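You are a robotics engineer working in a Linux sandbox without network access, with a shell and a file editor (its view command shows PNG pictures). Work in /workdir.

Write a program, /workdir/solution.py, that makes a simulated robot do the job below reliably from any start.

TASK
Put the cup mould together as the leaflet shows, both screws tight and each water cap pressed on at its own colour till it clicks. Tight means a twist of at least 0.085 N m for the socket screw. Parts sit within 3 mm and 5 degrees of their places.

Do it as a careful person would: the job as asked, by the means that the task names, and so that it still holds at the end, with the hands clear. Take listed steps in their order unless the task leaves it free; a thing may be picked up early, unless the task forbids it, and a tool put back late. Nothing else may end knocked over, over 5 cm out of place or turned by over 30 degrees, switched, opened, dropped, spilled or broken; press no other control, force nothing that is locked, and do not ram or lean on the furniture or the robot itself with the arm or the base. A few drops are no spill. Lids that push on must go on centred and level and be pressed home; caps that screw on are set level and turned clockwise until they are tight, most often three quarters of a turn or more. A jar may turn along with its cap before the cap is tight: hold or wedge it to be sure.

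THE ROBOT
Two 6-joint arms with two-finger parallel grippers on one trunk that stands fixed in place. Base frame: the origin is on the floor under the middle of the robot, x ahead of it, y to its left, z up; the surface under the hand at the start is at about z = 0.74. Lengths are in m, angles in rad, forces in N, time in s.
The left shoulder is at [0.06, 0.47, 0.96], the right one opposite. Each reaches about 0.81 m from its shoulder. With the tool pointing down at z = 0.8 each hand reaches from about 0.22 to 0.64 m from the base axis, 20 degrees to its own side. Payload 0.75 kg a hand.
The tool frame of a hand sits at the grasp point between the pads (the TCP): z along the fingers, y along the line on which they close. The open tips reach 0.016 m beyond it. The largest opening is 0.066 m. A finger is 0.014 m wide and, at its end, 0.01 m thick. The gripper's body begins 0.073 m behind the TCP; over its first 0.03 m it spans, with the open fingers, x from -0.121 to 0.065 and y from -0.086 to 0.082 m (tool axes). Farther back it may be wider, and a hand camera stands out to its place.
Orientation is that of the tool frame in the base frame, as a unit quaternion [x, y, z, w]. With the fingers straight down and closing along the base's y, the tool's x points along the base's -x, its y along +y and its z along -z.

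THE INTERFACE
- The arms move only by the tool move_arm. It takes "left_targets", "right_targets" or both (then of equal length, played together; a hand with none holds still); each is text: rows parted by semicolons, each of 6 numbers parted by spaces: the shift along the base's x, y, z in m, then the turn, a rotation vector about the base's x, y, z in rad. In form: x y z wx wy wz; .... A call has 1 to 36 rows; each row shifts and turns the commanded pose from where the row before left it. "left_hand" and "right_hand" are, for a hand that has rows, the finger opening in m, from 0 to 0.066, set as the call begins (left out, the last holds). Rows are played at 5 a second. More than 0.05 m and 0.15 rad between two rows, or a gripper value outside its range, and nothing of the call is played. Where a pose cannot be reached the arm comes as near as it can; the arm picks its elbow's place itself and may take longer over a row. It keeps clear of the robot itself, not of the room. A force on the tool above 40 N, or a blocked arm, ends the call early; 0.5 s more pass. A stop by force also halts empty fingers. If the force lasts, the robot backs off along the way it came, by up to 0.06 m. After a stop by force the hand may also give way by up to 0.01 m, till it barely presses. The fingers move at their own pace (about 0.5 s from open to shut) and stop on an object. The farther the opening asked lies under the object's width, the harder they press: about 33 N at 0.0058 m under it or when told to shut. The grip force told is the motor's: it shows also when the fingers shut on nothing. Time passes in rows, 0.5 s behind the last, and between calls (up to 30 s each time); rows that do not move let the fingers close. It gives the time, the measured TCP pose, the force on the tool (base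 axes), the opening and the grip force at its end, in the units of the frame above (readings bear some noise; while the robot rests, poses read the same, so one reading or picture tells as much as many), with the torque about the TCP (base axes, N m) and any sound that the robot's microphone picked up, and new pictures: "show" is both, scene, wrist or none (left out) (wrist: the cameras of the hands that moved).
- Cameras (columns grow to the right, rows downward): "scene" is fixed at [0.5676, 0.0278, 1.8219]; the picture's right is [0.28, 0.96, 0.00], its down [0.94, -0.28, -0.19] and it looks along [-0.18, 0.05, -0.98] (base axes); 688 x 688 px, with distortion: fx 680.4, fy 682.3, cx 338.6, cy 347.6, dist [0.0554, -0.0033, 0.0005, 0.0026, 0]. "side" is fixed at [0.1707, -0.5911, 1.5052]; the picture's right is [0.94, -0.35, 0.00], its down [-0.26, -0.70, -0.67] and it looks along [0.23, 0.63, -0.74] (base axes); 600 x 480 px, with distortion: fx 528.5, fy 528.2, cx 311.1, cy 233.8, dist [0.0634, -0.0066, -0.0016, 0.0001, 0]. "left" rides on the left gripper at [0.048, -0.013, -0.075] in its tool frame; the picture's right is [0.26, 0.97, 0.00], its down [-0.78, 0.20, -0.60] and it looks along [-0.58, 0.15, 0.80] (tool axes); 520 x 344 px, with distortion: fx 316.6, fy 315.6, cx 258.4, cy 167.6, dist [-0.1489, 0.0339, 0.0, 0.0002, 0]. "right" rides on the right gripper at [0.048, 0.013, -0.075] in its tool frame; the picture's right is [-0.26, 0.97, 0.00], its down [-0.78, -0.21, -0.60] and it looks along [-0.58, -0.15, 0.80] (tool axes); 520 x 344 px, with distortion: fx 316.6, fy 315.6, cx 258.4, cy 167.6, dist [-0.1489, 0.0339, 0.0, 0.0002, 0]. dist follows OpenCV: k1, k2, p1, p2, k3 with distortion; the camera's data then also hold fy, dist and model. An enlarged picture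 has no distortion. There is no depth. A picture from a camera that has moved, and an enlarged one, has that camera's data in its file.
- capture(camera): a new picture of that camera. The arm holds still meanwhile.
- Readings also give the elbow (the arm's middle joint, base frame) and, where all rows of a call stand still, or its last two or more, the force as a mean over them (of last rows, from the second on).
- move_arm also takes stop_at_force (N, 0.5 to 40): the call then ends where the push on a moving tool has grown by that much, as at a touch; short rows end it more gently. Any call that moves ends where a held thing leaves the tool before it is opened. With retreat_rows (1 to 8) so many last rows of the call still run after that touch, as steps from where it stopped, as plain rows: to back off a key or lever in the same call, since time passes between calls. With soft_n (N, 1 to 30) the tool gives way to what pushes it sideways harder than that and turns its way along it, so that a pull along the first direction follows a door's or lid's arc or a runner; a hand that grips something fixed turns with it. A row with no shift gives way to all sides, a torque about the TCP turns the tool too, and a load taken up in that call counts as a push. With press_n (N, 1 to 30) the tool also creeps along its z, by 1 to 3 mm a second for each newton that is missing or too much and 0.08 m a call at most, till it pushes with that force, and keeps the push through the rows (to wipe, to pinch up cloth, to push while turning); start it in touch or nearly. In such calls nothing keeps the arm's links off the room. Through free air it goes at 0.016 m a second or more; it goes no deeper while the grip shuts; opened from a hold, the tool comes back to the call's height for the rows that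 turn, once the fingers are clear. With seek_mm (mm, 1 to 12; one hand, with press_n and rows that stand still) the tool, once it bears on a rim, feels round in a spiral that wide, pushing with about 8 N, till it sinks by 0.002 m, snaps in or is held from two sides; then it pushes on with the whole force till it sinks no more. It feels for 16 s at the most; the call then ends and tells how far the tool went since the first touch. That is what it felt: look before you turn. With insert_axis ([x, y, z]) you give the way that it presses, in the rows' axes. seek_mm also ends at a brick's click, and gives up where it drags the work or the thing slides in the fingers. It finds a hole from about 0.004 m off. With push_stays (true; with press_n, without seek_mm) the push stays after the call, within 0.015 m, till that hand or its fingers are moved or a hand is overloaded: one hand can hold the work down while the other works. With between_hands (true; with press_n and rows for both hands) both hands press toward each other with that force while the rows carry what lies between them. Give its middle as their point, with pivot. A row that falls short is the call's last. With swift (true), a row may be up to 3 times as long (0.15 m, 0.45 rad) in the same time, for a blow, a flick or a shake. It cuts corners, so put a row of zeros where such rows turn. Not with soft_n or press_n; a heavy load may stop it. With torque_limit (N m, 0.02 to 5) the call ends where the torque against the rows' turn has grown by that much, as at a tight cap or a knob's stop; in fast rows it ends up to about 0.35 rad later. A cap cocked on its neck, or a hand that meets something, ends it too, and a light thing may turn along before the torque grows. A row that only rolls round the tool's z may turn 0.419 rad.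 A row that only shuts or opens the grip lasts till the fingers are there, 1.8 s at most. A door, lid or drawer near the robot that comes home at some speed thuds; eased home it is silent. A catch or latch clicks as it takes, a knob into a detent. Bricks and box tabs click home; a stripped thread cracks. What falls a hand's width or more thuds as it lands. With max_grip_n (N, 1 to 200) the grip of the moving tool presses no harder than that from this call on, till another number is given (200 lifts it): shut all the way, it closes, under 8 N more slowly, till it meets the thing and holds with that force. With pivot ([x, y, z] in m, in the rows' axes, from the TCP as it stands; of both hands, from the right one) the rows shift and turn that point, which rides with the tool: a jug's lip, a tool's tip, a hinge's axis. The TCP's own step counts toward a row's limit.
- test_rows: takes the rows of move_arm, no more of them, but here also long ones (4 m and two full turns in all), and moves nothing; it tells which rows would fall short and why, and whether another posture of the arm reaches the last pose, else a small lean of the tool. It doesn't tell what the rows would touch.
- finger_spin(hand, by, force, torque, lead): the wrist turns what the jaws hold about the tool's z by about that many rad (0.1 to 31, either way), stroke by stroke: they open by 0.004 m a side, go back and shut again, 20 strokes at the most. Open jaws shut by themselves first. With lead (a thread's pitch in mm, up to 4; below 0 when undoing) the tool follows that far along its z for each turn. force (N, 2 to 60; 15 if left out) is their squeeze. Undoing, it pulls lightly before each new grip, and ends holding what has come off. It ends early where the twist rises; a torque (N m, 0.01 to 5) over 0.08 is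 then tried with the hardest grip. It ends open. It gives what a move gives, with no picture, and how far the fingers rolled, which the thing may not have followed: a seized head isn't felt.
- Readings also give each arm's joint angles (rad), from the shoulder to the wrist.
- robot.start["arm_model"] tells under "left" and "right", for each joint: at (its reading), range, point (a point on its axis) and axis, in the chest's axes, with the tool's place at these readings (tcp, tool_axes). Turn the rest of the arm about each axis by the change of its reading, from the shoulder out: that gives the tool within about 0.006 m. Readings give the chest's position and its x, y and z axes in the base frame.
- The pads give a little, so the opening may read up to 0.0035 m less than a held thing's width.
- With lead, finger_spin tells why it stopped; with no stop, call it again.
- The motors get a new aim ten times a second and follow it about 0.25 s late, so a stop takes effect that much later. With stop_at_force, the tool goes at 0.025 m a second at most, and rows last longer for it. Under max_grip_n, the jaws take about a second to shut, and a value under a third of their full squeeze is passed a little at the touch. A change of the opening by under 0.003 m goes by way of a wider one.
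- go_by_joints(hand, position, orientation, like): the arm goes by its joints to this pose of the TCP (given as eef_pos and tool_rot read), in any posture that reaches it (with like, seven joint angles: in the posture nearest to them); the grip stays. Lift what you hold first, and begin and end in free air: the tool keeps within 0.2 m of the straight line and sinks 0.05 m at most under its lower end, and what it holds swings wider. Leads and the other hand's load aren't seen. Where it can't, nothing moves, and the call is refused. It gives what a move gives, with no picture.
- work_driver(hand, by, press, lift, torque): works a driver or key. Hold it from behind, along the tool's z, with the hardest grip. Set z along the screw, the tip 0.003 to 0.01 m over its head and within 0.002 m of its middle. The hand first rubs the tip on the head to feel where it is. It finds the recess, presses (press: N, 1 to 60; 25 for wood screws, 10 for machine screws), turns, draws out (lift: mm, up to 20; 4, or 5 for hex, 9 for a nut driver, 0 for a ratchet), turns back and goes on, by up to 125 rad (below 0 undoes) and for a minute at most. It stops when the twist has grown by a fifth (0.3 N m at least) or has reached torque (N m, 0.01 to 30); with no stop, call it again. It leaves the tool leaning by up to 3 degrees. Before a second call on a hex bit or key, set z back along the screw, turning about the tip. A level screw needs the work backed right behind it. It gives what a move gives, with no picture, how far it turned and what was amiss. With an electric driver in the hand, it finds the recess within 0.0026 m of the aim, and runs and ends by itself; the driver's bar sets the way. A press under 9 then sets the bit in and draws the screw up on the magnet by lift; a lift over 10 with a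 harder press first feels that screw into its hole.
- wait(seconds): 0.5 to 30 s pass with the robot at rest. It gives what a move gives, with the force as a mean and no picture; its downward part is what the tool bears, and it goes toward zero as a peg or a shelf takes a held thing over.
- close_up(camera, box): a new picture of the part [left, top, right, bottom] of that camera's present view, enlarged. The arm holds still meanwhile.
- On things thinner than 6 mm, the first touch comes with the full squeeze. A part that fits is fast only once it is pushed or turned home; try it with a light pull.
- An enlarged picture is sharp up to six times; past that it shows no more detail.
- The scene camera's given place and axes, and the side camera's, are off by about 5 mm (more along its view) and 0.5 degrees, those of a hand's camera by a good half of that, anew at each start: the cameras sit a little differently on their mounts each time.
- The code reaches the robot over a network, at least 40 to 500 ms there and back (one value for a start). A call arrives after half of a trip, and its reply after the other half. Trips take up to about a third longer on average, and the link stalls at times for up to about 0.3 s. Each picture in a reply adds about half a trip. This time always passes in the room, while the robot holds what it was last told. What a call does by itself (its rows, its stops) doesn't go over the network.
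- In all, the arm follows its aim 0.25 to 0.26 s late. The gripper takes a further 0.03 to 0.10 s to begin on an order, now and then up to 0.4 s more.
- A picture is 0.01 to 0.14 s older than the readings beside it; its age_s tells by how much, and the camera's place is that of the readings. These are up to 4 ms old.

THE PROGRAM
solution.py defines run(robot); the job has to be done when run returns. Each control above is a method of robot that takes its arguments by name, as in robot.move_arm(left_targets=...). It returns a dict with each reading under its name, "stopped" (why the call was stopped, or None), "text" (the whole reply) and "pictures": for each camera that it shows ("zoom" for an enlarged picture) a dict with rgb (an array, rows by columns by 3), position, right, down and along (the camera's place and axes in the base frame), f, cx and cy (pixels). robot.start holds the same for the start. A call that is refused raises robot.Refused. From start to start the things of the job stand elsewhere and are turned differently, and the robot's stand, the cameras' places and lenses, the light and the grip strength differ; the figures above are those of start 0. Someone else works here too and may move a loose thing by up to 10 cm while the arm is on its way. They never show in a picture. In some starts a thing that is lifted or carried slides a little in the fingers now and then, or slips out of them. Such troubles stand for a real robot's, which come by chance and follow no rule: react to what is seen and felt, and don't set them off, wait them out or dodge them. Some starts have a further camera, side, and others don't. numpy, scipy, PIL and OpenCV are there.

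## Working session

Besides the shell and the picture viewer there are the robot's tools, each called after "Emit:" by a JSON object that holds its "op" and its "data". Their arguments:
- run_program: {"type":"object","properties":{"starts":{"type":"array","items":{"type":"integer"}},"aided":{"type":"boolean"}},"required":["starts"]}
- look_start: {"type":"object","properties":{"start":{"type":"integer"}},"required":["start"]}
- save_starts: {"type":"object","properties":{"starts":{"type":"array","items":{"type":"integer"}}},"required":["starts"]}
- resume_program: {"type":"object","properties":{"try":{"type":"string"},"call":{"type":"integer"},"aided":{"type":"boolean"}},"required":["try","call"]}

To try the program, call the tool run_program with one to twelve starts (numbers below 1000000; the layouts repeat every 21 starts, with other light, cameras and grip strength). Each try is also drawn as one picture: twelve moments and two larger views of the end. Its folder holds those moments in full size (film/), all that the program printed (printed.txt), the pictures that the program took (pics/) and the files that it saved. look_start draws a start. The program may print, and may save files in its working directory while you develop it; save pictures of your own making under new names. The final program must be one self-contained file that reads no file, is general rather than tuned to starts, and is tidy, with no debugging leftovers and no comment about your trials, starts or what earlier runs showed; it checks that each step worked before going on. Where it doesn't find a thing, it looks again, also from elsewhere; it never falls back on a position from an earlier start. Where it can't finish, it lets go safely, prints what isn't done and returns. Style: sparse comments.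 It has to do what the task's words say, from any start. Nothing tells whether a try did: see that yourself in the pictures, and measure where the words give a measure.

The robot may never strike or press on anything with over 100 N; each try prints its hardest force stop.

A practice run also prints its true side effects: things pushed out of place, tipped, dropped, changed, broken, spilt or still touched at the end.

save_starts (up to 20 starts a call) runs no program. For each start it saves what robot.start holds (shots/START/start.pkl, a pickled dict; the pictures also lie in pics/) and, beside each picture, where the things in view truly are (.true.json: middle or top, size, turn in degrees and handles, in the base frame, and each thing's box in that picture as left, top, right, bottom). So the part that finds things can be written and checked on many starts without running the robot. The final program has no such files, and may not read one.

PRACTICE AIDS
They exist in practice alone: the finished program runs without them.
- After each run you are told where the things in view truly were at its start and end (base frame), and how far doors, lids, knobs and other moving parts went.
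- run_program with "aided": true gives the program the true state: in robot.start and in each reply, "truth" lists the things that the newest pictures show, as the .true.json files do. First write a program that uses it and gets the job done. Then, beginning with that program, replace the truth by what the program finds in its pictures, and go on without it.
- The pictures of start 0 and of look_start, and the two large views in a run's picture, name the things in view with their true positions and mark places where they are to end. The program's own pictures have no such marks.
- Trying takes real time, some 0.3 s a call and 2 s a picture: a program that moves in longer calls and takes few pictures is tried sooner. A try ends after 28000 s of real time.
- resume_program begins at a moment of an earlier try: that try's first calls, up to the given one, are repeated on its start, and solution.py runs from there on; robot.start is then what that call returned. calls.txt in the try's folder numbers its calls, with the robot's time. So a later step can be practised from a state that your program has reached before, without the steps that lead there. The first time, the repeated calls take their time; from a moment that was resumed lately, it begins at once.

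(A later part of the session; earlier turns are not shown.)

```bash
cd /workdir && ls && wc -l src/*.py dev/*.py | tail -60 && cat dev/L && ls runs 2>/dev/null | tail -20; nproc
```

```text
dev
my
pics
runs
shots
solution.py
src
src_ctx10
src_ctx11a
src_ctx12a
src_ctx4
src_ctx5
src_ctx6
src_ctx7
src_ctx8
src_ctx9
start0
    13 dev/k7.py
    23 dev/k8.py
    16 dev/kin0.py
     6 dev/l1.py
    11 dev/l2.py
    24 dev/l3.py
    30 dev/l4.py
    50 dev/log.py
    10 dev/m1.py
    72 dev/m2.py
     9 dev/m3.py
    27 dev/m4.py
     9 dev/m5.py
     9 dev/m6.py
    17 dev/m7.py
    16 dev/main.py
    30 dev/meas.py
    72 dev/mock.py
    81 dev/mock2.py
    25 dev/p1.py
     9 dev/p2.py
    14 dev/p3.py
     7 dev/p4.py
     9 dev/p5.py
    15 dev/p6.py
    12 dev/p7.py
     7 dev/p8.py
    20 dev/p9.py
    11 dev/plot.py
    14 dev/s1.py
     7 dev/s10.py
    15 dev/s11.py
    18 dev/s12.py
    14 dev/s13.py
     6 dev/s2.py
    35 dev/s3.py
    14 dev/s4.py
     9 dev/s5.py
     9 dev/s6.py
    26 dev/s7.py
     8 dev/s8.py
    13 dev/s9.py
    12 dev/sheet.py
    22 dev/sn.py
    21 dev/top.py
     5 dev/v20.py
    11 dev/x1.py
    15 dev/x2.py
    19 dev/x3.py
    15 dev/x4.py
    32 dev/x_body.py
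    88 dev/x_drop.py
    30 dev/x_full.py
    74 dev/x_key1.py
    77 dev/x_nip.py
   104 dev/x_slip.py
    73 dev/x_tight.py
    11 dev/y1.py
    18 dev/y2.py
  5052 total
#!/bin/bash
f=runs/$1/log.txt; [ -f $f ] || f=runs/$1/printed.txt
grep -v "TEXT [a-z]* joints allow a turn about the tool's z of: [^|]*$" $f | sed "s/[a-z]* joints allow a turn about the tool's z of: [^|]*//; s/  */ /g"
022_start10
022_start11
022_start14
022_start15
022_start2
022_start3
022_start7
022_start8
023_start0
023_start7
024_start20
024_start27
024_start30
024_start34
024_start36
024_start37
024_start38
024_start39
024_start40
024_start54
2
```

```bash
cd /workdir && cat src/job.py
```

```text
THREAD_TURNS, PITCH = 4, 0.001
# The twist is reckoned from the motors, so it must read well over the 0.085 N m that are asked for.
TIGHT, AMPLE = 0.2, 0.27
SIXTH, PLAY = np.radians([60, 8])


class Job(Fitter):
    """Builds the mould in the leaflet's order."""

    def __init__(self, robot):
        super().__init__(robot)
        self.planner = self.key_plan = self.worker = self.key_yaw = self.was = self.unread = None
        self.seated, self.places, self.strokes = [], [], 0

    def run_in(self, screw):
        """Turns the screw down by strokes of the whole hand about its axis, till the fingers slide on it."""
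        arm, hold, yaws = self.planner.strokes(screw)
        log("run in", arm.side, np.degrees(hold.lean), np.degrees(yaws[[0, -1]]), hold.tool[:3, 3])  #D
        plate, opening = self.world.top(), hold.openings[0]
        place, screw.heading, firm = (inv(plate.T) @ screw.T)[:, 3], None, False

        def at(yaw, height=0.0):
            screw.T[:2, 3] = (plate.T @ place)[:2]
            return upright(yaw, [*screw.T[:2, 3], TABLE + SCREW_HOME + height]) @ hold.tool

        self.travel(arm, arm.way_up(at(yaws[0], 0.012)), opening)
        arm.opening, arm.retreat = opening, (0.02, 0)
        for _ in range(50):
            left = 2 * np.pi * THREAD_TURNS - screw.turned
            screw.T[2, 3] = TABLE + SCREW_HOME + PITCH * max(left / 2 / np.pi, 0)
            view, head = self.sight(arm, screw), apply(screw.T, 0.021 * UP)
            if left < 0:
                near, before = arm.enlarge(view, head, 0.03), screw.heading
                keep("socket", CALLS[3], screw.T.copy(), near)  #D
                screw.heading, clear = socket_heading(near, screw.T, [arm.own_fingers()])
                log("   heading", np.degrees(screw.heading).round(1), round(clear, 2))  #D
                if firm and before is not None and abs(wrap(6 * (screw.heading - before))) < 1:
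                    self.seated.append(screw)
                    log("NOTE seated", np.degrees(screw.turned).round())  #D
                    return self.withdraw(arm)
            height = max(screw.T[2, 3] - TABLE - SCREW_HOME - 0.001, 0.0007)
            arm.line(at(yaws[0], height + 0.001), 0.004)
            arm.settle(at(yaws[0], height), head, SNUG * (1, 1, 0.8, 1, 1, 1), 4 if left > 0 else 7)
            arm.relax(0)
            log("   shut", arm.width, (small_motion(arm.tool() @ inv(at(yaws[0])), head) * 1e3).round(1))  #D
            yaw, bite = yaws[0], 0.0065 < arm.width < 0.0108
            firm = bite and (arm.tool() - at(yaw, height))[2, 3] < 0.0016
            if bite:
                span = left + 0.6 if left >= 0 else SIXTH / 2 + 0.01
                arm.go([at(y, height) for y in yaws[1:] if yaws[0] - y < span], free=False)
                yaw -= wrap(yaws[0] - yaw_of(arm.tool() @ inv(hold.tool)) - 2) + 2
                screw.turned += yaws[0] - yaw
            log("   turned", np.degrees(screw.turned).round(), arm.width, arm.read("contact_force"), arm.read("wrist_torque"), (small_motion(arm.tool() @ inv(at(yaw)), head) * 1e3).round(1))  #D
            arm.relax(opening)
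            arm.go([at(yaw, 0.006), *(at(y, 0.012) for y in np.linspace(yaw, yaws[0], 2 + int((yaws[0] - yaw) / 0.14)))])
        raise Trouble("the screw does not run down")

    def hand_over(self, giver, hold):
        taker = self.other(giver)
        self.travel(giver, [self.planner.meeting(giver, taker, hold) @ inv(giver.grip)])
        giver.check_grip(giver.view())
        stance = Stance(0, HALF_TURN, hold.openings[0], LOOK_BACK, (0, 0))
        self.take(giver.load, Plan(0, taker, hold, stance, stance))

    def fetch_key(self):
        """Gives the arm that holds the key ready for work."""
        key = self.world.one("key")
        if not any(arm.load for arm in self.arms):
            self.key_plan, self.worker = self.planner.key_plans(self.seated)
            log("key", self.key_plan.arm.side, np.degrees(self.key_plan.hold.lean), self.key_plan.take, self.worker and np.degrees(self.worker[1].lean))  #D
            self.wanted, self.key_yaw = key, yaw_of(key.T @ self.key_plan.take.turn)
            self.take(key, self.key_plan)
        if self.worker and self.key_plan.arm.load:
            self.hand_over(self.key_plan.arm, self.worker[1])
        return next(arm for arm in self.arms if arm.load)

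    def tighten(self, screw):
        """Turns the seated screw on with the key, a little at a time, till the twist has risen or the stroke ends."""
        def twist():
            shaft = (arm.held() - arm.tool())[:3, 3] * (1, 1, 0)
            return (arm.read("wrist_torque") - np.cross(shaft, arm.read("contact_force")))[2]

        arm = self.fetch_key()
        yaws = self.planner.key_stroke(arm, arm.hold, screw)[1]
        self.strokes += 1
        if yaws is None or self.strokes > 24:
            raise Trouble("the key does not get the screw tight")
        start = yaws[0] - (yaws[0] - screw.heading) % SIXTH
        heads = [upright(yaw, apply(screw.T, SCREW * UP)) for yaw in np.arange(start, yaws[-1] - 0.01, -PLAY / 2)]
        log("stroke", np.degrees([yaws[0], start, yaws[-1]]).round())  #D
        self.travel(arm, arm.way_up(raised(heads[0], 0.025) @ inv(arm.grip)))
        arm.go([raised(heads[0], 0.025) @ pose(rz(turn)) @ inv(arm.grip) for turn in (PLAY / 2, PLAY, PLAY, PLAY / 2, 0)])
        idle = twist()
        log("   idle", round(idle, 3), arm.read("wrist_torque"))  #D
        self.sight(arm)
        arm.retreat = (0.02, 0)
        self.peck(arm, screw, heads[0], heads[::5] + heads[-1:])
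        depth, self.unread = (arm.held() - heads[0])[2, 3], screw
        for head in heads[2:]:
            arm.go([raised(head, depth) @ inv(arm.grip)], free=False, push=4.0)
            screw.twist = twist() - idle
            log("   turned", round(screw.twist, 3), self.off(arm, head), arm.read("contact_force"), arm.read("wrist_torque"), arm.width)  #D
            if screw.twist > AMPLE or wrap(yaw_of(arm.held()) - yaw_of(head)) > 0.045:
                break
        log("NOTE twist", round(screw.twist, 2), np.degrees(start - yaw_of(head)).round())  #D
        self.ease_out(arm)
        self.withdraw(arm)

    def ease_out(self, arm):
        """Takes the twist off the key and wiggles it out of the socket."""
        arm.relax()
        start = arm.held()
        turns = np.r_[0.6 * PLAY, [1.2 * PLAY] * 2, 1.2 * PLAY + 0.05 * np.sin(np.arange(17) * np.pi / 2)]
        heights = np.r_[0, 0, 0, np.linspace(0, 0.01, 17)]
        poses = [raised(start, height) @ pose(rz(turn)) @ inv(arm.grip) for turn, height in zip(turns, heights)]
        arm.go(poses[:3], free=False)
        log("   turned back", self.off(arm, start), arm.read("contact_force"), arm.read("wrist_torque"), arm.width)  #D
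        arm.go(poses[3:], free=False)
        log("   eased out", self.off(arm, start), arm.read("contact_force"), arm.read("wrist_torque"), arm.width)  #D

    def read_socket(self, screw):
        """Reads the heading of the screw's socket, for the next stroke of the key."""
        arm, head = min(self.arms, key=lambda a: a.load is not None), apply(screw.T, SCREW * UP)
        self.park(self.other(arm))
        vantages = list(self.vantages(arm, head, [self.other(arm).tool()]))
        if not vantages:
            raise Trouble("no way to see the screw")
        self.travel(arm, [min(vantages, key=lambda v: v[1][2] / (v[1] @ v[1]))[0]], OPEN)
        near = arm.enlarge(self.sight(arm, screw), head, 0.03)
        keep("socket", CALLS[3], screw.T.copy(), near)  #D
        screw.heading, self.unread = socket_heading(near, screw.T, [])[0], None
        log("NOTE heading", np.degrees(screw.heading).round(1))  #D

    def return_key(self):
        arm, stance, holder = self.key_plan.arm, self.key_plan.take, self.world.one("holder")
        if not arm.load:
            self.hand_over(self.other(arm), self.key_plan.hold)
        key, home = arm.load, upright(self.key_yaw, apply(holder.T, IN_HOLDER[:3, 3]))
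        mouth = raised(home, (HOLDER - KEY_FOOT) * MM)
        self.travel(arm, arm.way_up(raised(mouth, 0.02) @ inv(arm.grip)))
        self.sight(arm)
        arm.retreat = stance.way
        self.peck(arm, holder, mouth, [home])
        self.lower(arm, home)
        self.park(self.other(arm))
        self.let_go(arm, stance, home)
        self.look_at(arm, key)
        self.wanted = None
        self.withdraw(arm)

    def carry_out(self, move):
        arm, thing = move.plan.arm, move.thing
        log(thing.kind, arm.side, np.degrees(move.plan.hold.lean).round(), [(round(s.cost, 1), round(yaw_of(s.turn), 2), *np.round([s.opening, s.back, *s.way], 3).tolist()) for s in move.plan[3:]], thing.T[:3, 3], move.goal[:3, 3], move.final)  #D
        self.wanted, self.was = thing, Thing(thing.kind, thing.T)
        arm.mishaps[thing.kind, move.plan.hold.lean] += 1
        self.take(thing, move.plan)
        (self.fit if move.final else self.stand)(arm, move.plan.put, move.goal)
        arm.mishaps[thing.kind, move.plan.hold.lean] -= 1
        self.wanted = None

    def free_hands(self):
        """Takes the hands away from the work, and sets down the part that they still hold."""
        for arm in self.out[:]:
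            if arm.load and arm.lost_load():
                arm.load.T, arm.load = arm.held(), None
            if not arm.load:
                arm.relax(max(arm.opening, arm.width))
            self.withdraw(arm)
        for arm in self.arms:
            if arm.load and arm.load.loose:
                self.stand(arm, *self.planner.refuge(arm))
                self.wanted = None

    def recover(self):
        """Clears the hands and finds again the thing that they were at."""
        self.free_hands()
        world, thing = self.world, self.wanted
        if thing and not any(arm.load for arm in self.arms):
            if thing.kind == "key":
                self.clear_view()
                whole = world.picture("scene")
                world.find_key(whole, world.tiles("scene", whole))
            elif thing in world.things and not thing.placed:
                world.things.remove(thing)
                world.lost = [self.was, thing]
                world.on_mould = gap(np.r_[thing.middle[:2], TABLE][None], [world.one("base").body])[0] < 0.02
                self.places = [t.middle for t in world.lost][:1 + (np.linalg.norm(thing.middle - self.was.middle) > 0.08)]
            self.wanted = None
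        if world.missing() and not any(arm.load for arm in self.arms):
            world.upset.update(world.missing())
            self.search(self.places)
            world.on_mould = True

    def next_move(self, stage):
        """Where there seems to be no way to a part, its place is doubted."""
        try:
            return self.planner.next_move(stage)
        except Trouble:
            for thing in self.planner.waiting(STEPS[stage].kind)[-1:]:
                self.wanted = self.was = thing
                self.world.not_there.append(thing)
            raise

    def advance(self, stage):
        """Takes the next action of this step of the leaflet; False when none is left."""
        screws = [t for t in self.world.things if t.kind == "screw" and t.placed]
        loose, slack = [t for t in screws if t not in self.seated], [t for t in screws if t.twist < TIGHT]
        if self.planner.goals(STEPS[stage].kind):
            self.carry_out(self.next_move(stage))
        elif loose:
            self.run_in(loose[0])
        elif self.unread in slack:
            self.read_socket(self.unread)
        elif slack:
            self.tighten(slack[0])
        elif any(arm.load for arm in self.arms):
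            self.return_key()
        else:
            return False
        return True

    def assemble(self):
        for stage in range(len(STEPS)):
            troubles, troubled, busy = 0, False, True
            while busy:
                try:
                    if troubled:
                        self.recover()
                    troubled = False
                    busy = self.advance(stage)
                except Trouble as trouble:
                    log("TROUBLE", trouble)  #D
                    troubles, troubled = troubles + 1, True
                    if troubles > 9:
                        raise

    def prepare(self):
        self.clear_view()
        self.world.find_parts(*self.world.find_fixtures("scene"))
        log("missing", self.world.missing())  #D
        for arm in self.arms:
            self.calibrate(arm)
        self.search()
        self.planner = Planner(self.world, self.arms)

    def work(self):
        try:
            self.prepare()
            self.assemble()
        except Trouble as trouble:
            log("NOTE gave up:", trouble)
            self.free_hands()
        for arm in self.out[:]:
            self.park(arm)
```

```bash
cd /workdir && cat src/fitter.py src/scout.py
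```

```text
PECKS = 24
COARSE = np.array([0.002, 0.002, 0.001, 0.03, 0.03, 0.03])
SNUG = np.array([0.001, 0.001, 0.0008, 0.02, 0.02, 0.03])
FINE = np.array([0.0005, 0.0005, 0.0015, 0.012, 0.012, 0.05])


class Fitter(Scout):
    """Takes things up and puts them in their places."""

    wanted = None

    def take(self, thing, plan):
        arm, kind, hold, stance = plan.arm, thing.kind, plan.hold, plan.take
        turn, giver = stance.turn, self.other(arm)

        def part():
            return thing.T @ turn

        self.travel(arm, arm.way_up(backed(part() @ hold.tool, LOOK_BACK), 0, stance.back - LOOK_BACK), stance.opening)
        arm.opening, arm.retreat = stance.opening, (0, stance.back - LOOK_BACK)
        self.look_at(arm, thing)
        arm.line(backed(part() @ hold.tool, 0.02), 0.012)
        arm.retreat = (0, stance.back - 0.02)
        self.look_at(arm, thing, 6)
        tool = part() @ hold.tool
        arm.retreat = (0, stance.back)
        self.close_in(arm, tool, COARSE if hold.width > 0.015 and stance.cost < 5 else SNUG)
        log("   at grasp", (small_motion(arm.tool() @ inv(tool), apply(tool, PINCH)) * 1e3).round(1))  #D
        arm.relax(0)
        log("   gripped", arm.width, arm.read("gripper_force"), (small_motion(arm.tool() @ inv(tool), apply(tool, PINCH)) * 1e3).round(1))  #D
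        if not -0.0045 < arm.width - hold.width < 0.002:
            raise Trouble(f"the fingers missed the {kind}")
        grip = inv(hold.tool)
        grip[[0, 2], 3] = (inv(arm.tool()) @ part())[[0, 2], 3]
        arm.load, arm.hold, arm.grip, arm.retreat, arm.shown = thing, hold, grip, stance.way, 1.0
        arm.first_grip = grip  #D
        if giver.load is thing:
            self.let_go(giver, stance, arm.held())
            self.withdraw(giver)
        self.withdraw(arm)
        log("   lifted", arm.width, arm.read("contact_force"))  #D
        arm.check_grip(arm.view())

    def close_in(self, arm, tool, slack):
        """Brings the open fingers round a part; in a tight place they come down where there is most room."""
        pinch, P = apply(tool, PINCH), hand_points(arm.side, arm.opening, 4)
        P = apply_each(np.array([tool, backed(tool, 0.006)]), P[P[:, 2] > -0.02]).reshape(-1, 3)
        shifts = grid((tool[:3, 0], 0.0041, 0.001), (tool[:3, 1], 0.0021, 0.001))
        room = gap(P + shifts[:, None], self.world.bodies(), 0.004).min(1)
        beside = pose(p=shifts[(room - 0.2 * np.linalg.norm(shifts, axis=1)).argmax()]) @ tool
        log("   room", round(room[len(room) // 2] * 1e3, 1), round(room.max() * 1e3, 1), ((beside - tool)[:3, 3] * 1e3).round(1))  #D
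        for attempt in range(3):
            if attempt or room[len(room) // 2] < 0.0035:
                arm.line(backed(beside, 0.014), 0.005, free=not attempt)
                arm.settle(backed(beside, 0.014), pinch, SNUG * (1, 1, 2, 1, 1, 1), 5)
            arm.line(backed(beside, 0.003), 0.005)
            if any(arm.settle(tool, pinch, widen * slack, 4) for widen in (1, 1.5, 2 + 0.7 * attempt)):
                return
            log("NOTE not settled", (small_motion(arm.tool() @ inv(tool), pinch) * 1e3).round(1))  #D
        raise Trouble("the fingers do not get round the part")

    def withdraw(self, arm):
        """Leaves by the way that was planned, gently at first."""
        way = arm.way_up(arm.tool(), *arm.retreat)
        if len(way) > 1:
            gentle = [T for A, B in zip(way, way[1:3]) for T in straight(A, B, 0.005)]
            arm.go(gentle + way[3:], free=False)
        arm.retreat = (0, 0)

    def off(self, arm, goal):  #D
        x = small_motion(inv(goal) @ arm.held(), np.zeros(3))  #D
        return np.r_[x[:3] * 1e3, np.degrees(x[3:])].round(2)  #D

    def let_go(self, arm, stance, T):
        arm.load.T, arm.load, arm.retreat = T, None, (0, stance.back)
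        arm.relax()
        arm.set_fingers(stance.opening)
        arm.line(backed(arm.tool(), 0.04), 0.008, free=False)
        arm.retreat = (0, stance.back - 0.04)

    def stand(self, arm, stance, spot):
        """Sets the part down on the table."""
        thing, T = arm.load, spot @ stance.turn

        def height():
            return (arm.held() - T)[2, 3]

        def look():
            view = arm.view()
            arm.check_grip(view)
            arm.locate(view, self.world.bodies(thing, self.world.one("leaflet")), [thing.body], doubt=0.001)

        self.travel(arm, arm.way_up(raised(T, 0.016) @ inv(arm.grip)))
        look()
        for _ in range(4):
            arm.settle(raised(T, 0.004) @ inv(arm.grip), T[:3, 3], np.array([0.003, 0.003, 0.0015, 0.012, 0.012, 0.05]), 8)
            T[:2, 3] = arm.held()[:2, 3]
            for _ in range(4):
                if height() > 0.0004:
                    arm.line(raised(arm.tool(), -0.0003 - height()), 0.002, free=False)
                    log("   lowered", self.off(arm, T), arm.read("contact_force"))  #D
            look()
            log("   standing", self.off(arm, T))  #D
            if height() < 0.002 and (thing.fallen or arm.held()[2, 2] > np.cos(0.04)):
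                break
        x = small_motion(arm.held() @ inv(T), T[:3, 3]) * (1, 1, 0, 0, 0, 1)
        self.let_go(arm, stance, motion(x, T[:3, 3]) @ T)
        self.look_at(arm, thing)
        self.withdraw(arm)

    def aim_at(self, arm, mouth, slack, tries=4):
        """Holds the load over the mouth, on the line along which the shoulder will lower it."""
        point = mouth[:3, 3]
        for height in (0.003, None):
            height = height or max(arm.held()[2, 3] - point[2], 0.001)
            arm.settle(pose(p=height * arm.slant(point)) @ mouth @ inv(arm.grip), point, slack, tries)
        log("   ready", self.off(arm, mouth), (((arm.held()[:3, 3] - point) - arm.slant(point) * (arm.held()[2, 3] - point[2]))[:2] * 1e3).round(2))  #D

    def lower(self, arm, seat):
        """Lowers the load toward its seat for as long as it goes."""
        before = np.inf
        while 0.001 < (arm.held() - seat)[2, 3] < before - 0.003:
            before = (arm.held() - seat)[2, 3]
            arm.line(raised(seat, max(before - 0.011, 0)) @ inv(arm.grip), 0.003, free=False)
            log("   down", self.off(arm, seat), arm.read("contact_force"))  #D

    def peck(self, arm, target, mouth, then):
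        """Sets the tip of a thin thing on the mouth of its hole again and again, till it sinks in.

        The other hand watches, keeping clear of the poses that the thing is then to take."""
        point, unseen = mouth[:3, 3], 0
        arm.line(raised(mouth, 0.009) @ inv(arm.grip), 0.005)
        posts = self.posts(arm, point, [T @ inv(arm.grip) for T in then])
        self.watch(arm, target, point, posts)
        log("   hovering", self.off(arm, mouth))  #D
        for attempt in range(PECKS):
            self.aim_at(arm, mouth, FINE * (0.8, 0.8, 0.7, 1.5, 1.5, 0.6))
            arm.dip(point, arm.held()[2, 3] - point[2] + 0.003)
            log("   dipped", self.off(arm, mouth), arm.read("contact_force"))  #D
            unseen = 0 if self.watch(arm, target, point, posts) else unseen + 1
            x, y, z = arm.held()[:3, 3] - point
            log("   pecked", self.off(arm, mouth))  #D
            if not unseen and z < -0.0016 and np.hypot(x, y) < (0.0035 if z < -0.004 else 0.002):
                log("NOTE pecks", arm.load.kind, target.kind, attempt + 1)  #D
                return
            for _ in range(3):
                if arm.held()[2, 3] < point[2] + 0.0012:
                    arm.dip(point, arm.held()[2, 3] - point[2] - 0.003)
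            if unseen > 2:
                break
        raise Trouble(f"the {arm.load.kind} does not go into its hole")

    def fit(self, arm, stance, goal):
        """Puts the part into the mould: it is rubbed round the rim till it sinks, and then pressed home."""
        thing, base = arm.load, self.world.one("base")
        step, plate, cap = STEPS[STAGE[thing.kind]], thing.kind in PLATES, "cap" in thing.kind
        rim = (step.rim - step.foot) * MM
        host = base if plate or cap else self.world.top()
        half_turns = round((yaw_of(host.T) - yaw_of(base.T)) / np.pi)
        level = upright(yaw_of(base.T) + np.pi * half_turns, [*base.T[:2, 3], host.T[2, 3]])
        place = inv(level) @ goal @ stance.turn
        slack = FINE * (1, 1, 1, 1, 1, 0.12) * 1.5 if plate else FINE
        clicks = arm.clicks

        def seat(height=0.0):
            return raised(host.T @ place, height)

        def off():
            return (arm.held() - seat())[:3, 3]

        def height():
            return off()[2] + 0.05 * plate * abs(arm.held()[2, 0])

        def rub_in():
            anew = True
            for attempt in range(12):
                if anew:
                    arm.line(seat(rim + 0.005) @ inv(arm.grip), 0.005, free=attempt == 0)
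                    self.sight(arm)
                    log("   hover", self.off(arm, seat()))  #D
                    self.aim_at(arm, seat(rim), slack, 3)
                    arm.dip(seat(rim)[:3, 3], off()[2] - rim + 0.0005)
                    log("   touch", self.off(arm, seat()), arm.read("contact_force"))  #D
                arm.rub(arm.held()[:3, 3], 6 + attempt % 3, 0.001 + 0.0004 * min(attempt, 6), -off() * (1, 1, 0))
                log("   rubbed", self.off(arm, seat()), arm.read("contact_force"))  #D
                self.sight(arm)
                log("   now at", self.off(arm, seat()))  #D
                if height() < rim - 0.004 and np.hypot(*off()[:2]) < 0.007:
                    log("NOTE slow fit", thing.kind, attempt) if attempt > 2 else 0  #D
                    return
                anew = attempt % 3 == 2 or arm.held()[2, 2] < np.cos(0.035)
            raise Trouble(f"the {thing.kind} does not go in")

        def press_home():
            for push in (6, 10, 14, 18, 22, 26) if cap else (6, 9, 12):
                self.lower(arm, seat())
                arm.rub(arm.held()[:3, 3], push, 0.00017 * min(push - 6, 6), -off() * (1, 1, 0) * (push > 6))
                log("   pressed", push, self.off(arm, seat()), arm.read("contact_force"))  #D
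                self.sight(arm)
                log("   sits", self.off(arm, seat()))  #D
                if arm.clicks > clicks if cap else height() < 0.0015 + 0.0001 * (push - 6):
                    return True
                if cap and push > 6 and height() > 0.0035:
                    break
            return False

        self.travel(arm, arm.way_up(seat(max(stance.way[0], rim + 0.014)) @ inv(arm.grip)))
        self.sight(arm)
        arm.retreat, home = (stance.way[0], 0), False
        try:
            if thing.kind == "screw":
                self.peck(arm, host, seat(rim), [seat()])
                self.lower(arm, seat(0.001))
                self.park(self.other(arm))
            else:
                for _ in range(5 if cap else 1):
                    if not home:
                        rub_in()
                        home = press_home()
        except Trouble:
            if not arm.lost_load():
                raise
        self.let_go(arm, stance, arm.held())
        self.confirm(arm, thing, seat(), home)
        self.withdraw(arm)

    def confirm(self, arm, thing, seat, pressed):
        """Checks in a picture that the part which was let go sits in its place."""
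        view = self.sight(arm, thing)
        others, fits = [*self.world.bodies(thing), arm.own_fingers()], []
        for T in (seat,) if pressed else (seat, raised(seat, (thing.T - seat)[2, 3]), thing.T):
            D, share, _ = align(view, [(thing.solids, T)], others, T[:3, 3], [0.0005, 0.0005, 0.004, 0.01, 0.01, 0.005],
                                (12, 8, 6, 4, 3, 2, 2))
            fits.append((share, D @ T))
        share, T = max(fits, key=first)
        log("   placed", thing.kind, pressed, round(share, 2), (small_motion(T @ inv(seat), seat[:3, 3]) * 1e3).round(1))  #D
        if share < (0.3 if pressed else 0.42):
            raise Trouble(f"the {thing.kind} is not in its place")
        x, y, z = (T - seat)[:3, 3]
        thing.placed = pressed or "cap" not in thing.kind and max(np.hypot(x, y), z) < 0.0022
        thing.T, self.wanted = seat if thing.placed else T, None
        if not thing.placed:
            raise Trouble(f"the {thing.kind} does not go home")


PARKING = (0.92, 1.5, -1.4)
ROBOT_STAND = [slab(400, 1600, 700, 845, at=(-5, 0))]
STAR = np.vstack([np.eye(3), -np.eye(3)])
ROUGH = np.array([0.001, 0.001, 0.001, 1e-4, 1e-4, 1e-4])


def cloud(arm, poses):
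    """Points on the forearm, the hand and its load, in all these poses."""
    P = [hand_points(arm.side, OPEN, 20)]
    if arm.load:
        P += [apply(arm.grip, s.skin[::4]) for s in arm.load.solids]
    forearms = [np.linspace(*chain(arm.side, q)[1][2:4], 13) for q in ik(arm.side, np.array(poses))]
    return np.vstack([*apply_each(np.array(poses), np.vstack(P)), *(np.vstack(forearms)[:, None] + 0.04 * STAR)])


def well_apart(vantages, count):
    """The poses of those vantages that, between them, fix a point best."""
    sights = [(T, (np.eye(3) - np.outer(ray, ray) / (ray @ ray)) / (ray @ ray)) for T, ray in vantages]
    groups = combinations(sights[::1 + len(sights) // (24 if count > 2 else 200)], min(count, len(sights)))
    return [T for T, _ in min(groups, key=lambda g: np.trace(np.linalg.inv(sum(s for _, s in g) + 0.1 * np.eye(3))))]


class Scout:
    """Moves both arms about the table, and looks with them."""

    def __init__(self, robot):
        self.robot = robot
        self.world = World(robot)
        self.arms = [Arm(robot, side) for side in ("left", "right")]
        self.out = list(self.arms)

    def other(self, arm):
        return self.arms[1 - self.arms.index(arm)]

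    def clearance(self, arm, poses):
        P, other = cloud(arm, poses), self.other(arm)
        beside = cKDTree(cloud(other, [other.tool()])).query(P)[0].min() - 0.015
        return min(gap(P, self.world.bodies(arm.load)).min(), beside)

    def route(self, arm, T):
        """A way up to travelling height and across to T that is within reach and clear of things."""
        up = arm.way_up(arm.tool())
        roll = arm.joints(up[-1])[5]
        up += [up[-1] @ pose(rz(-np.sign(roll) * turn)) for turn in np.arange(0.12, abs(roll) - 2.5, 0.12)]
        a, b = arm.polar(up[-1]), arm.polar(T)
        choices = [[]] + [[np.r_[c[0], r, c[2:]] for c in (a, b)] for r in (0.5, 0.43, 0.36)]
        choices += [[np.r_[(a[0] + b[0]) / 2, 0.3, a[2], (a[3] + b[3]) / 2, 0]]]
        choices += [[np.r_[c[0], r, c[2] + rise, c[3], 0] for c in (a, b)] for r, rise in ((0.4, 0), (0.27, 0.03))]
        least = min(0.012, self.clearance(arm, [up[-1], T]) - 0.002)
        for via in choices:
            across = np.array(arm.sweep(a, *via, b))
            if arm.reaches(across[:-1]).all() and self.clearance(arm, across) > least:
                return up[1:] + list(across[:-1]) + [T]
            log("   barred", a.round(2), b.round(2), arm.reaches(across[:-1]).mean().round(2), arm.joints(across)[:, 4].min().round(2), round(self.clearance(arm, across), 3), round(least, 3))  #D
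        raise Trouble(f"no way for the {arm.side} arm")

    def travel(self, arm, way, opening=None):
        """Goes to the upper end of the way, and down it."""
        other = self.other(arm)
        if other in self.out and not other.load:
            self.park(other)
        self.out = [arm] + [other] * (other in self.out)
        arm.go(self.route(arm, way[-1]) + way[-2::-1], opening)

    def park(self, arm, bearing=PARKING[0]):
        arm.go(self.route(arm, arm.folded(bearing)))
        self.out = [a for a in self.out if a is not arm] + [arm] * (bearing < 0)

    def clear_view(self):
        """Parks each arm where it hides least of the table from the scene camera."""
        eye = np.array(self.robot.start["pictures"]["scene"]["position"])
        for arm in sorted(self.arms, key=lambda a: a not in self.out):
            bearing = min(PARKING, key=lambda b: arm.shadow(arm.folded(b), eye) + 0.02 * PARKING.index(b))
            if arm in self.out or bearing != PARKING[0]:
                self.park(arm, bearing)

    def lookout(self, arm, point, turn, lean, distance=None):
        """A pose at travelling height from which the hand's camera looks at the point, or as near as it gets."""
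        bearing = np.arctan2(*(point - SHOULDER[arm.side])[1::-1])
        R = tool_rot(bearing + turn, lean)
        eye, along = R @ arm.mount[:3, 3], R @ rot((0, 0.1, 0)) @ arm.mount[:3, 2]
        distance = distance or np.hypot(*along[:2]) * (point[2] - TRAVEL - eye[2]) / along[2]
        return arm.ascent(pose(R, [*(point - eye)[:2] - distance * along[:2] / np.hypot(*along[:2]), TRAVEL]), 0)[0]

    def calibrate(self, arm):
        world, views = self.world, []
        centre = world.one("base").middle
        own = min((t.middle for t in world.things if t.loose), key=lambda p: abs(p[1] - 0.8 * SHOULDER[arm.side][1]))
        for point, turn, lean in ((own, 0, 0), (centre, 0, 0.05), (centre, 0.7, 0.15), (centre, -0.7, 0.15), (centre, 0, 0.4)):
            T = self.lookout(arm, point, turn, lean)
            if arm.reaches(T):
                self.travel(arm, [T], OPEN)
                views.append(arm.view())
        arm.calibrate_mount(views)
        bodies = world.bodies(world.one("leaflet"))
        shares = [arm.locate(view, bodies, doubt=0.0003) for view in views[1:] + views[:1]]
        if sum(share > 0.55 for share in shares) < 2:
            raise Trouble(f"the {arm.side} hand's camera does not find the mould")
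        for view in views:
            view.T = arm.tool(view.q) @ arm.mount
            world.look_with_hand(view, arm.own_fingers(view.q))

    def look_round(self, place, turn=0.0):
        """Looks at what stands round this place on the table with a hand's camera."""
        point, options = np.r_[place[:2], TABLE], []
        for arm, lean in product(self.arms, (0.3, 0.5, 0.7, 0.9)):
            T = self.lookout(arm, point, turn, lean)
            if arm.reaches(T) and self.clearance(arm, [T]) > 0.02:
                x, y, z = apply(inv(T @ arm.mount), point)
                options.append((np.hypot(x / z, y / z + 0.1) + 0.2 * lean + 0.2 * (arm not in self.out), arm, T))
        if options:
            _, arm, T = min(options, key=first)
            self.travel(arm, [T], OPEN)
            view = arm.view()
            arm.locate(view, self.world.bodies(self.world.one("leaflet")), doubt=0.001)
            self.world.look_with_hand(view, arm.own_fingers())

    def look_from_above(self):
        self.clear_view()
        return self.world.look_again("scene")

    def search(self, places=()):
        """Looks for the missing parts: at the likely places, then from the scene camera, then all over the table."""
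        def look(how, *where):
            known = world.things[:]
            changes = how(*where) if world.missing() else ()
            for thing in [t for t in world.things if t not in known and t.kind in world.upset and t.round]:
                self.examine(thing, True)
            return changes

        world = self.world
        for place in places:
            look(self.look_round, place)
        for place, kind in product([*look(self.look_from_above), *places[:1]] if world.upset else (), sorted(world.upset)):
            if kind in world.missing() and kind not in PLATES:
                foot = np.r_[place[:2], TABLE]
                level = heights(foot, [t.body for t in world.things if t.kind == "base" or t.kind in PLATES])
                world.things.append(Thing(kind, pose(p=foot + level * UP)))
                self.examine(world.things[-1], False)
        for turn, place in product((0.8, -0.8), places):
            look(self.look_round, place, turn)
        for k, y in enumerate(np.arange(-0.45, 0.5, 0.18)):
            for x in (0.33, 0.5, 0.65)[::(-1) ** k]:
                look(self.look_round, (x, y))

    def examine(self, thing, seen):
        """Makes sure, in enlarged pictures from several sides, of a part that may have fallen over."""
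        world, point, looks = self.world, thing.middle, []
        found = [(arm, list(self.vantages(arm, point, [self.other(arm).folded(PARKING[0])], thing))) for arm in self.arms]
        arm, vantages = max(found, key=lambda f: len(f[1]) + 5 * (f[0] in self.out))
        for post in well_apart(vantages, 3):
            self.travel(arm, [post], OPEN)
            view = arm.view()
            arm.locate(view, world.bodies(thing, world.one("leaflet")), doubt=0.001)
            near = arm.enlarge(view, point, 0.16)
            near.white = table_colour(view, [arm.own_fingers(), *world.bodies()])
            looks.append((near, arm.own_fingers()))
            keep("examine", CALLS[3], thing.kind, thing.T.copy(), arm.own_fingers()[1], arm.width, near.white, near)  #D
        score, T = world.best_posture(thing, looks) if looks else (seen, thing.T)
        log("NOTE examined", thing.kind, seen, round(score, 2), Thing(thing.kind, T).middle, T[:3, 2].round(2))  #D
        tell_truth(thing.kind)  #D
        world.things.remove(thing)
        if score > 0.34 and not world.taken(thing.kind, T):
            world.things.append(Thing(thing.kind, T))
        elif seen:
            world.not_there.append(thing)

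    def look_at(self, arm, thing, reach=9):
        """Sets a standing part's place right from the hand's picture."""
        world, view = self.world, arm.view()
        others = world.bodies(thing, world.one("leaflet"))
        arm.locate(view, [*others, thing.body], doubt=0.001)
        others += [arm.own_fingers(), self.other(arm).own_fingers()]
        T = slide(view, thing.solids, thing.T, others, reach, 0.004 if self.other(arm).load is thing else 1e-6)
        score = match(view, thing.solids, T, others)[0]
        log("   seen", thing.kind, round(score, 2), ((T - thing.T)[:3, 3] * 1e3).round(1))  #D
        if score < 0.36:
            world.not_there.append(Thing(thing.kind, thing.T))
            raise Trouble(f"the {thing.kind} is not where it was")
        thing.T = T

    def sight(self, arm, but=None):
        """Takes a picture at the mould, and from it the places of the hand, its load and the top plate."""
        view, things = arm.view(), self.world.things
        if arm.load:
            arm.check_grip(view)
        fixed = [t for t in things if t is not but and (t.placed or t.kind in ("base", "rack", "holder"))]
        hiding = [t.body for t in things if t.kind != "leaflet" and t not in fixed]
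        arm.locate(view, [t.body for t in fixed], [*hiding, self.other(arm).own_fingers()])
        top = self.world.top()
        if top.loose and top is not but:
            others = [*self.world.bodies(top), arm.own_fingers()]
            D, seen, _ = align(view, [top.body], others, top.T[:3, 3], [4e-4, 4e-4, 1e-6, 1e-6, 1e-6, 0.002], (3, 2, 2))
            if seen > 0.6:
                top.T = D @ top.T
            log("   top", round(seen, 2), ((top.T - self.world.one("base").T)[:2, 3] * 1e3).round(2))  #D
        return view

    def vantages(self, arm, point, poses, but=None):
        """The poses, clear of the other hand in these poses, from which the point shows; each with its line of sight."""
        other = self.other(arm)
        taken, bodies = cKDTree(cloud(other, poses)), self.world.bodies(other.load, but)
        screens = [*bodies, other.own_fingers(), (ROBOT_STAND, np.eye(4))]
        for turn, lean, distance in product(np.linspace(-1.2, 1.2, 9), (0.2, 0.45, 0.7, 0.9), (0.15, 0.22, 0.28, 0.34, 0.42)):
            T = self.lookout(arm, point, turn, lean, distance)
            eye, (x, y, z) = (T @ arm.mount)[:3, 3], apply(inv(T @ arm.mount), point)
            if abs(x) < 0.25 * z and -0.4 * z < y < 0.15 * z and strain(arm, T) < 5:
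                P, marks = cloud(arm, [T]), point + np.outer((0.002, 0.015), UP)
                if taken.query(P)[0].min() > 0.04 and gap(P, bodies).min() > 0.02:
                    if not hidden(marks, eye, [*screens, (fingers(OPEN, 3.0), T)]).any():
                        yield T, point - eye

    def posts(self, arm, point, poses):
        """Two vantages from which the other hand sees where something is."""
        found = list(self.vantages(self.other(arm), point, [*poses, *arm.way_up(arm.tool(), *arm.retreat)]))
        log("   posts", len(found), [((T @ self.other(arm).mount)[:3, 3] - point).round(2) for T in well_apart(found, 2)])  #D
        return well_apart(found, 2)

    def watch(self, arm, target, point, posts):
        """Measures, with the other hand's camera, how the load stands to the target at the point; False if unseen."""
        helper, thing, world, looks = self.other(arm), arm.load, self.world, []
        arm.feel_load()
        thing.T = arm.held()
        for post in posts:
            if np.linalg.norm((helper.tool() - post)[:3, 3]) > 0.01:
                self.travel(helper, [post], OPEN)
            view, hands = helper.view(), [arm.own_fingers(), helper.own_fingers()]
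            helper.locate(view, world.bodies(thing, world.one("leaflet")), [thing.body, *hands], 0.0005)
            near = helper.enlarge(view, (point + thing.T[:3, 3]) / 2 + 0.01 * UP, 0.065)
            D, seen, _ = pinpoint(near, [target.body], [*world.bodies(target), *hands], point, np.diag(ROUGH) ** 2)
            log("   target", round(seen, 2), (small_motion(D, point)[:3] * 1e3).round(2))  #D
            if seen > 0.3:
                view.T, near.T = inv(D) @ view.T, inv(D) @ near.T
            looks += [(picture, [*world.bodies(thing), *hands]) for picture in (view, near)[thing.kind != "key":]]
            keep("watch", CALLS[3], target.kind, target.T.copy(), thing.kind, thing.T.copy(), None, arm.own_fingers()[1], arm.width, view, near)  #D
        thing.T, score = track(looks, *thing.body) if looks else (thing.T, 1.0)
        arm.grip = inv(arm.tool()) @ thing.T
        posts.reverse()
        return score > 0.3
```

```bash
cd /workdir && dev/L 024_start20 | grep -n -i "screw\|TROUBLE" | head -30 | cut -c1-260
```

```text
21:[11 p8 18s 132r 29c] found screw 0.5 [ 0.4396 -0.15 0.752 ] [-0. 0. 1.]
22:[11 p8 18s 132r 29c] found screw 0.45 [ 0.4851 -0.0297 0.74 ] [0. 0. 1.]
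36:[20 p12 77s 167r 33c] still there screw 0.19 1.0 [-3.9 -0.6]
37:[20 p12 77s 167r 33c] still there screw 0.53 1.0 [-1.3 -0.1]
38:[20 p12 77s 167r 33c] looking for ['screw']
40:[20 p12 77s 169r 34c] found screw 0.55 [0.4888 0.0005 0.74 ] [-0. 0. 1.]
49:[20 p12 77s 170r 34c] still there screw 0.54 1.0 [ 0.5 -1.3]
50:[20 p12 77s 170r 34c] still there screw 0.6 1.0 [-0.1 -0.1]
57:[20 p12 77s 171r 34c] still there screw 0.0 0.0 [0. 0.]
58:[20 p12 77s 171r 34c] still there screw 0.0 0.0 [0. 0.]
76:[32 p17 122s 207r 40c] still there screw 0.59 0.61 [-1.2 0.1]
77:[32 p17 122s 207r 40c] still there screw 0.59 1.0 [-0.5 1.7]
84:[32 p17 122s 208r 40c] still there screw 0.58 0.53 [ 1.9 -0. ]
85:[32 p17 122s 208r 40c] still there screw 0.0 0.0 [0. 0.]
93:[32 p17 122s 210r 41c] still there screw 0.49 1.0 [-0.9 0.3]
94:[32 p17 122s 210r 41c] still there screw 0.54 1.0 [-1.1 1.7]
138:[76 p27 230s 300r 54c] TROUBLE the right arm was stopped: stopped in row 15 (right hand): the held thing left the tool; the commanded pose is now the measured one
143:[80 p28 237s 306r 54c] still there screw 0.65 1.0 [-0.5 -0.1]
144:[80 p28 237s 306r 54c] still there screw 0.64 1.0 [-1.4 0.3]
152:[82 p29 243s 314r 58c] still there screw 0.64 1.0 [0.3 0.3]
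153:[82 p29 243s 314r 58c] still there screw 0.52 0.41 [-0.4 1.3]
170:[90 p36 255s 332r 62c] still there screw 0.73 1.0 [-0.1 0. ]
171:[90 p36 255s 332r 62c] still there screw 0.75 1.0 [-0.8 1.2]
534:[440 p128 1106s 972r 160c] screw right 15.0 [(np.float64(0.2), np.float64(1.31), 0.024, 0.055, 0.034, 0.0), (np.float64(1.5), np.float64(2.62), 0.024, 0.055, 0.025, 0.0)] [ 0.4851 -0.0297 0.74 ] [0.3843 0.0449 0.81 ] True
536:[445 p129 1132s 983r 160c] seen screw 0.71 [-0.3 0.1 -0. ]
538:[447 p130 1135s 986r 161c] seen screw 0.72 [ 0.2 -1. -0. ]
633:[551 p156 1366s 1236r 186c] NOTE pecks screw runner 5
637:[557 p157 1386s 1259r 187c] placed screw False 0.65 [ 0.8 -0.7 -0.1 -3.3 7.7 5.2]
638:[558 p157 1390s 1261r 187c] screw right 22.0 [(np.float64(0.2), np.float64(1.31), 0.024, 0.055, 0.036, 0.0), (np.float64(1.5), np.float64(2.36), 0.024, 0.055, 0.025, 0.0)] [0.4888 0.0005 0.74 ] [ 0.4184 -0.0691 0.81 ] True
640:[560 p158 1395s 1264r 188c] seen screw 0.71 [-0.5 0. -0. ]
```

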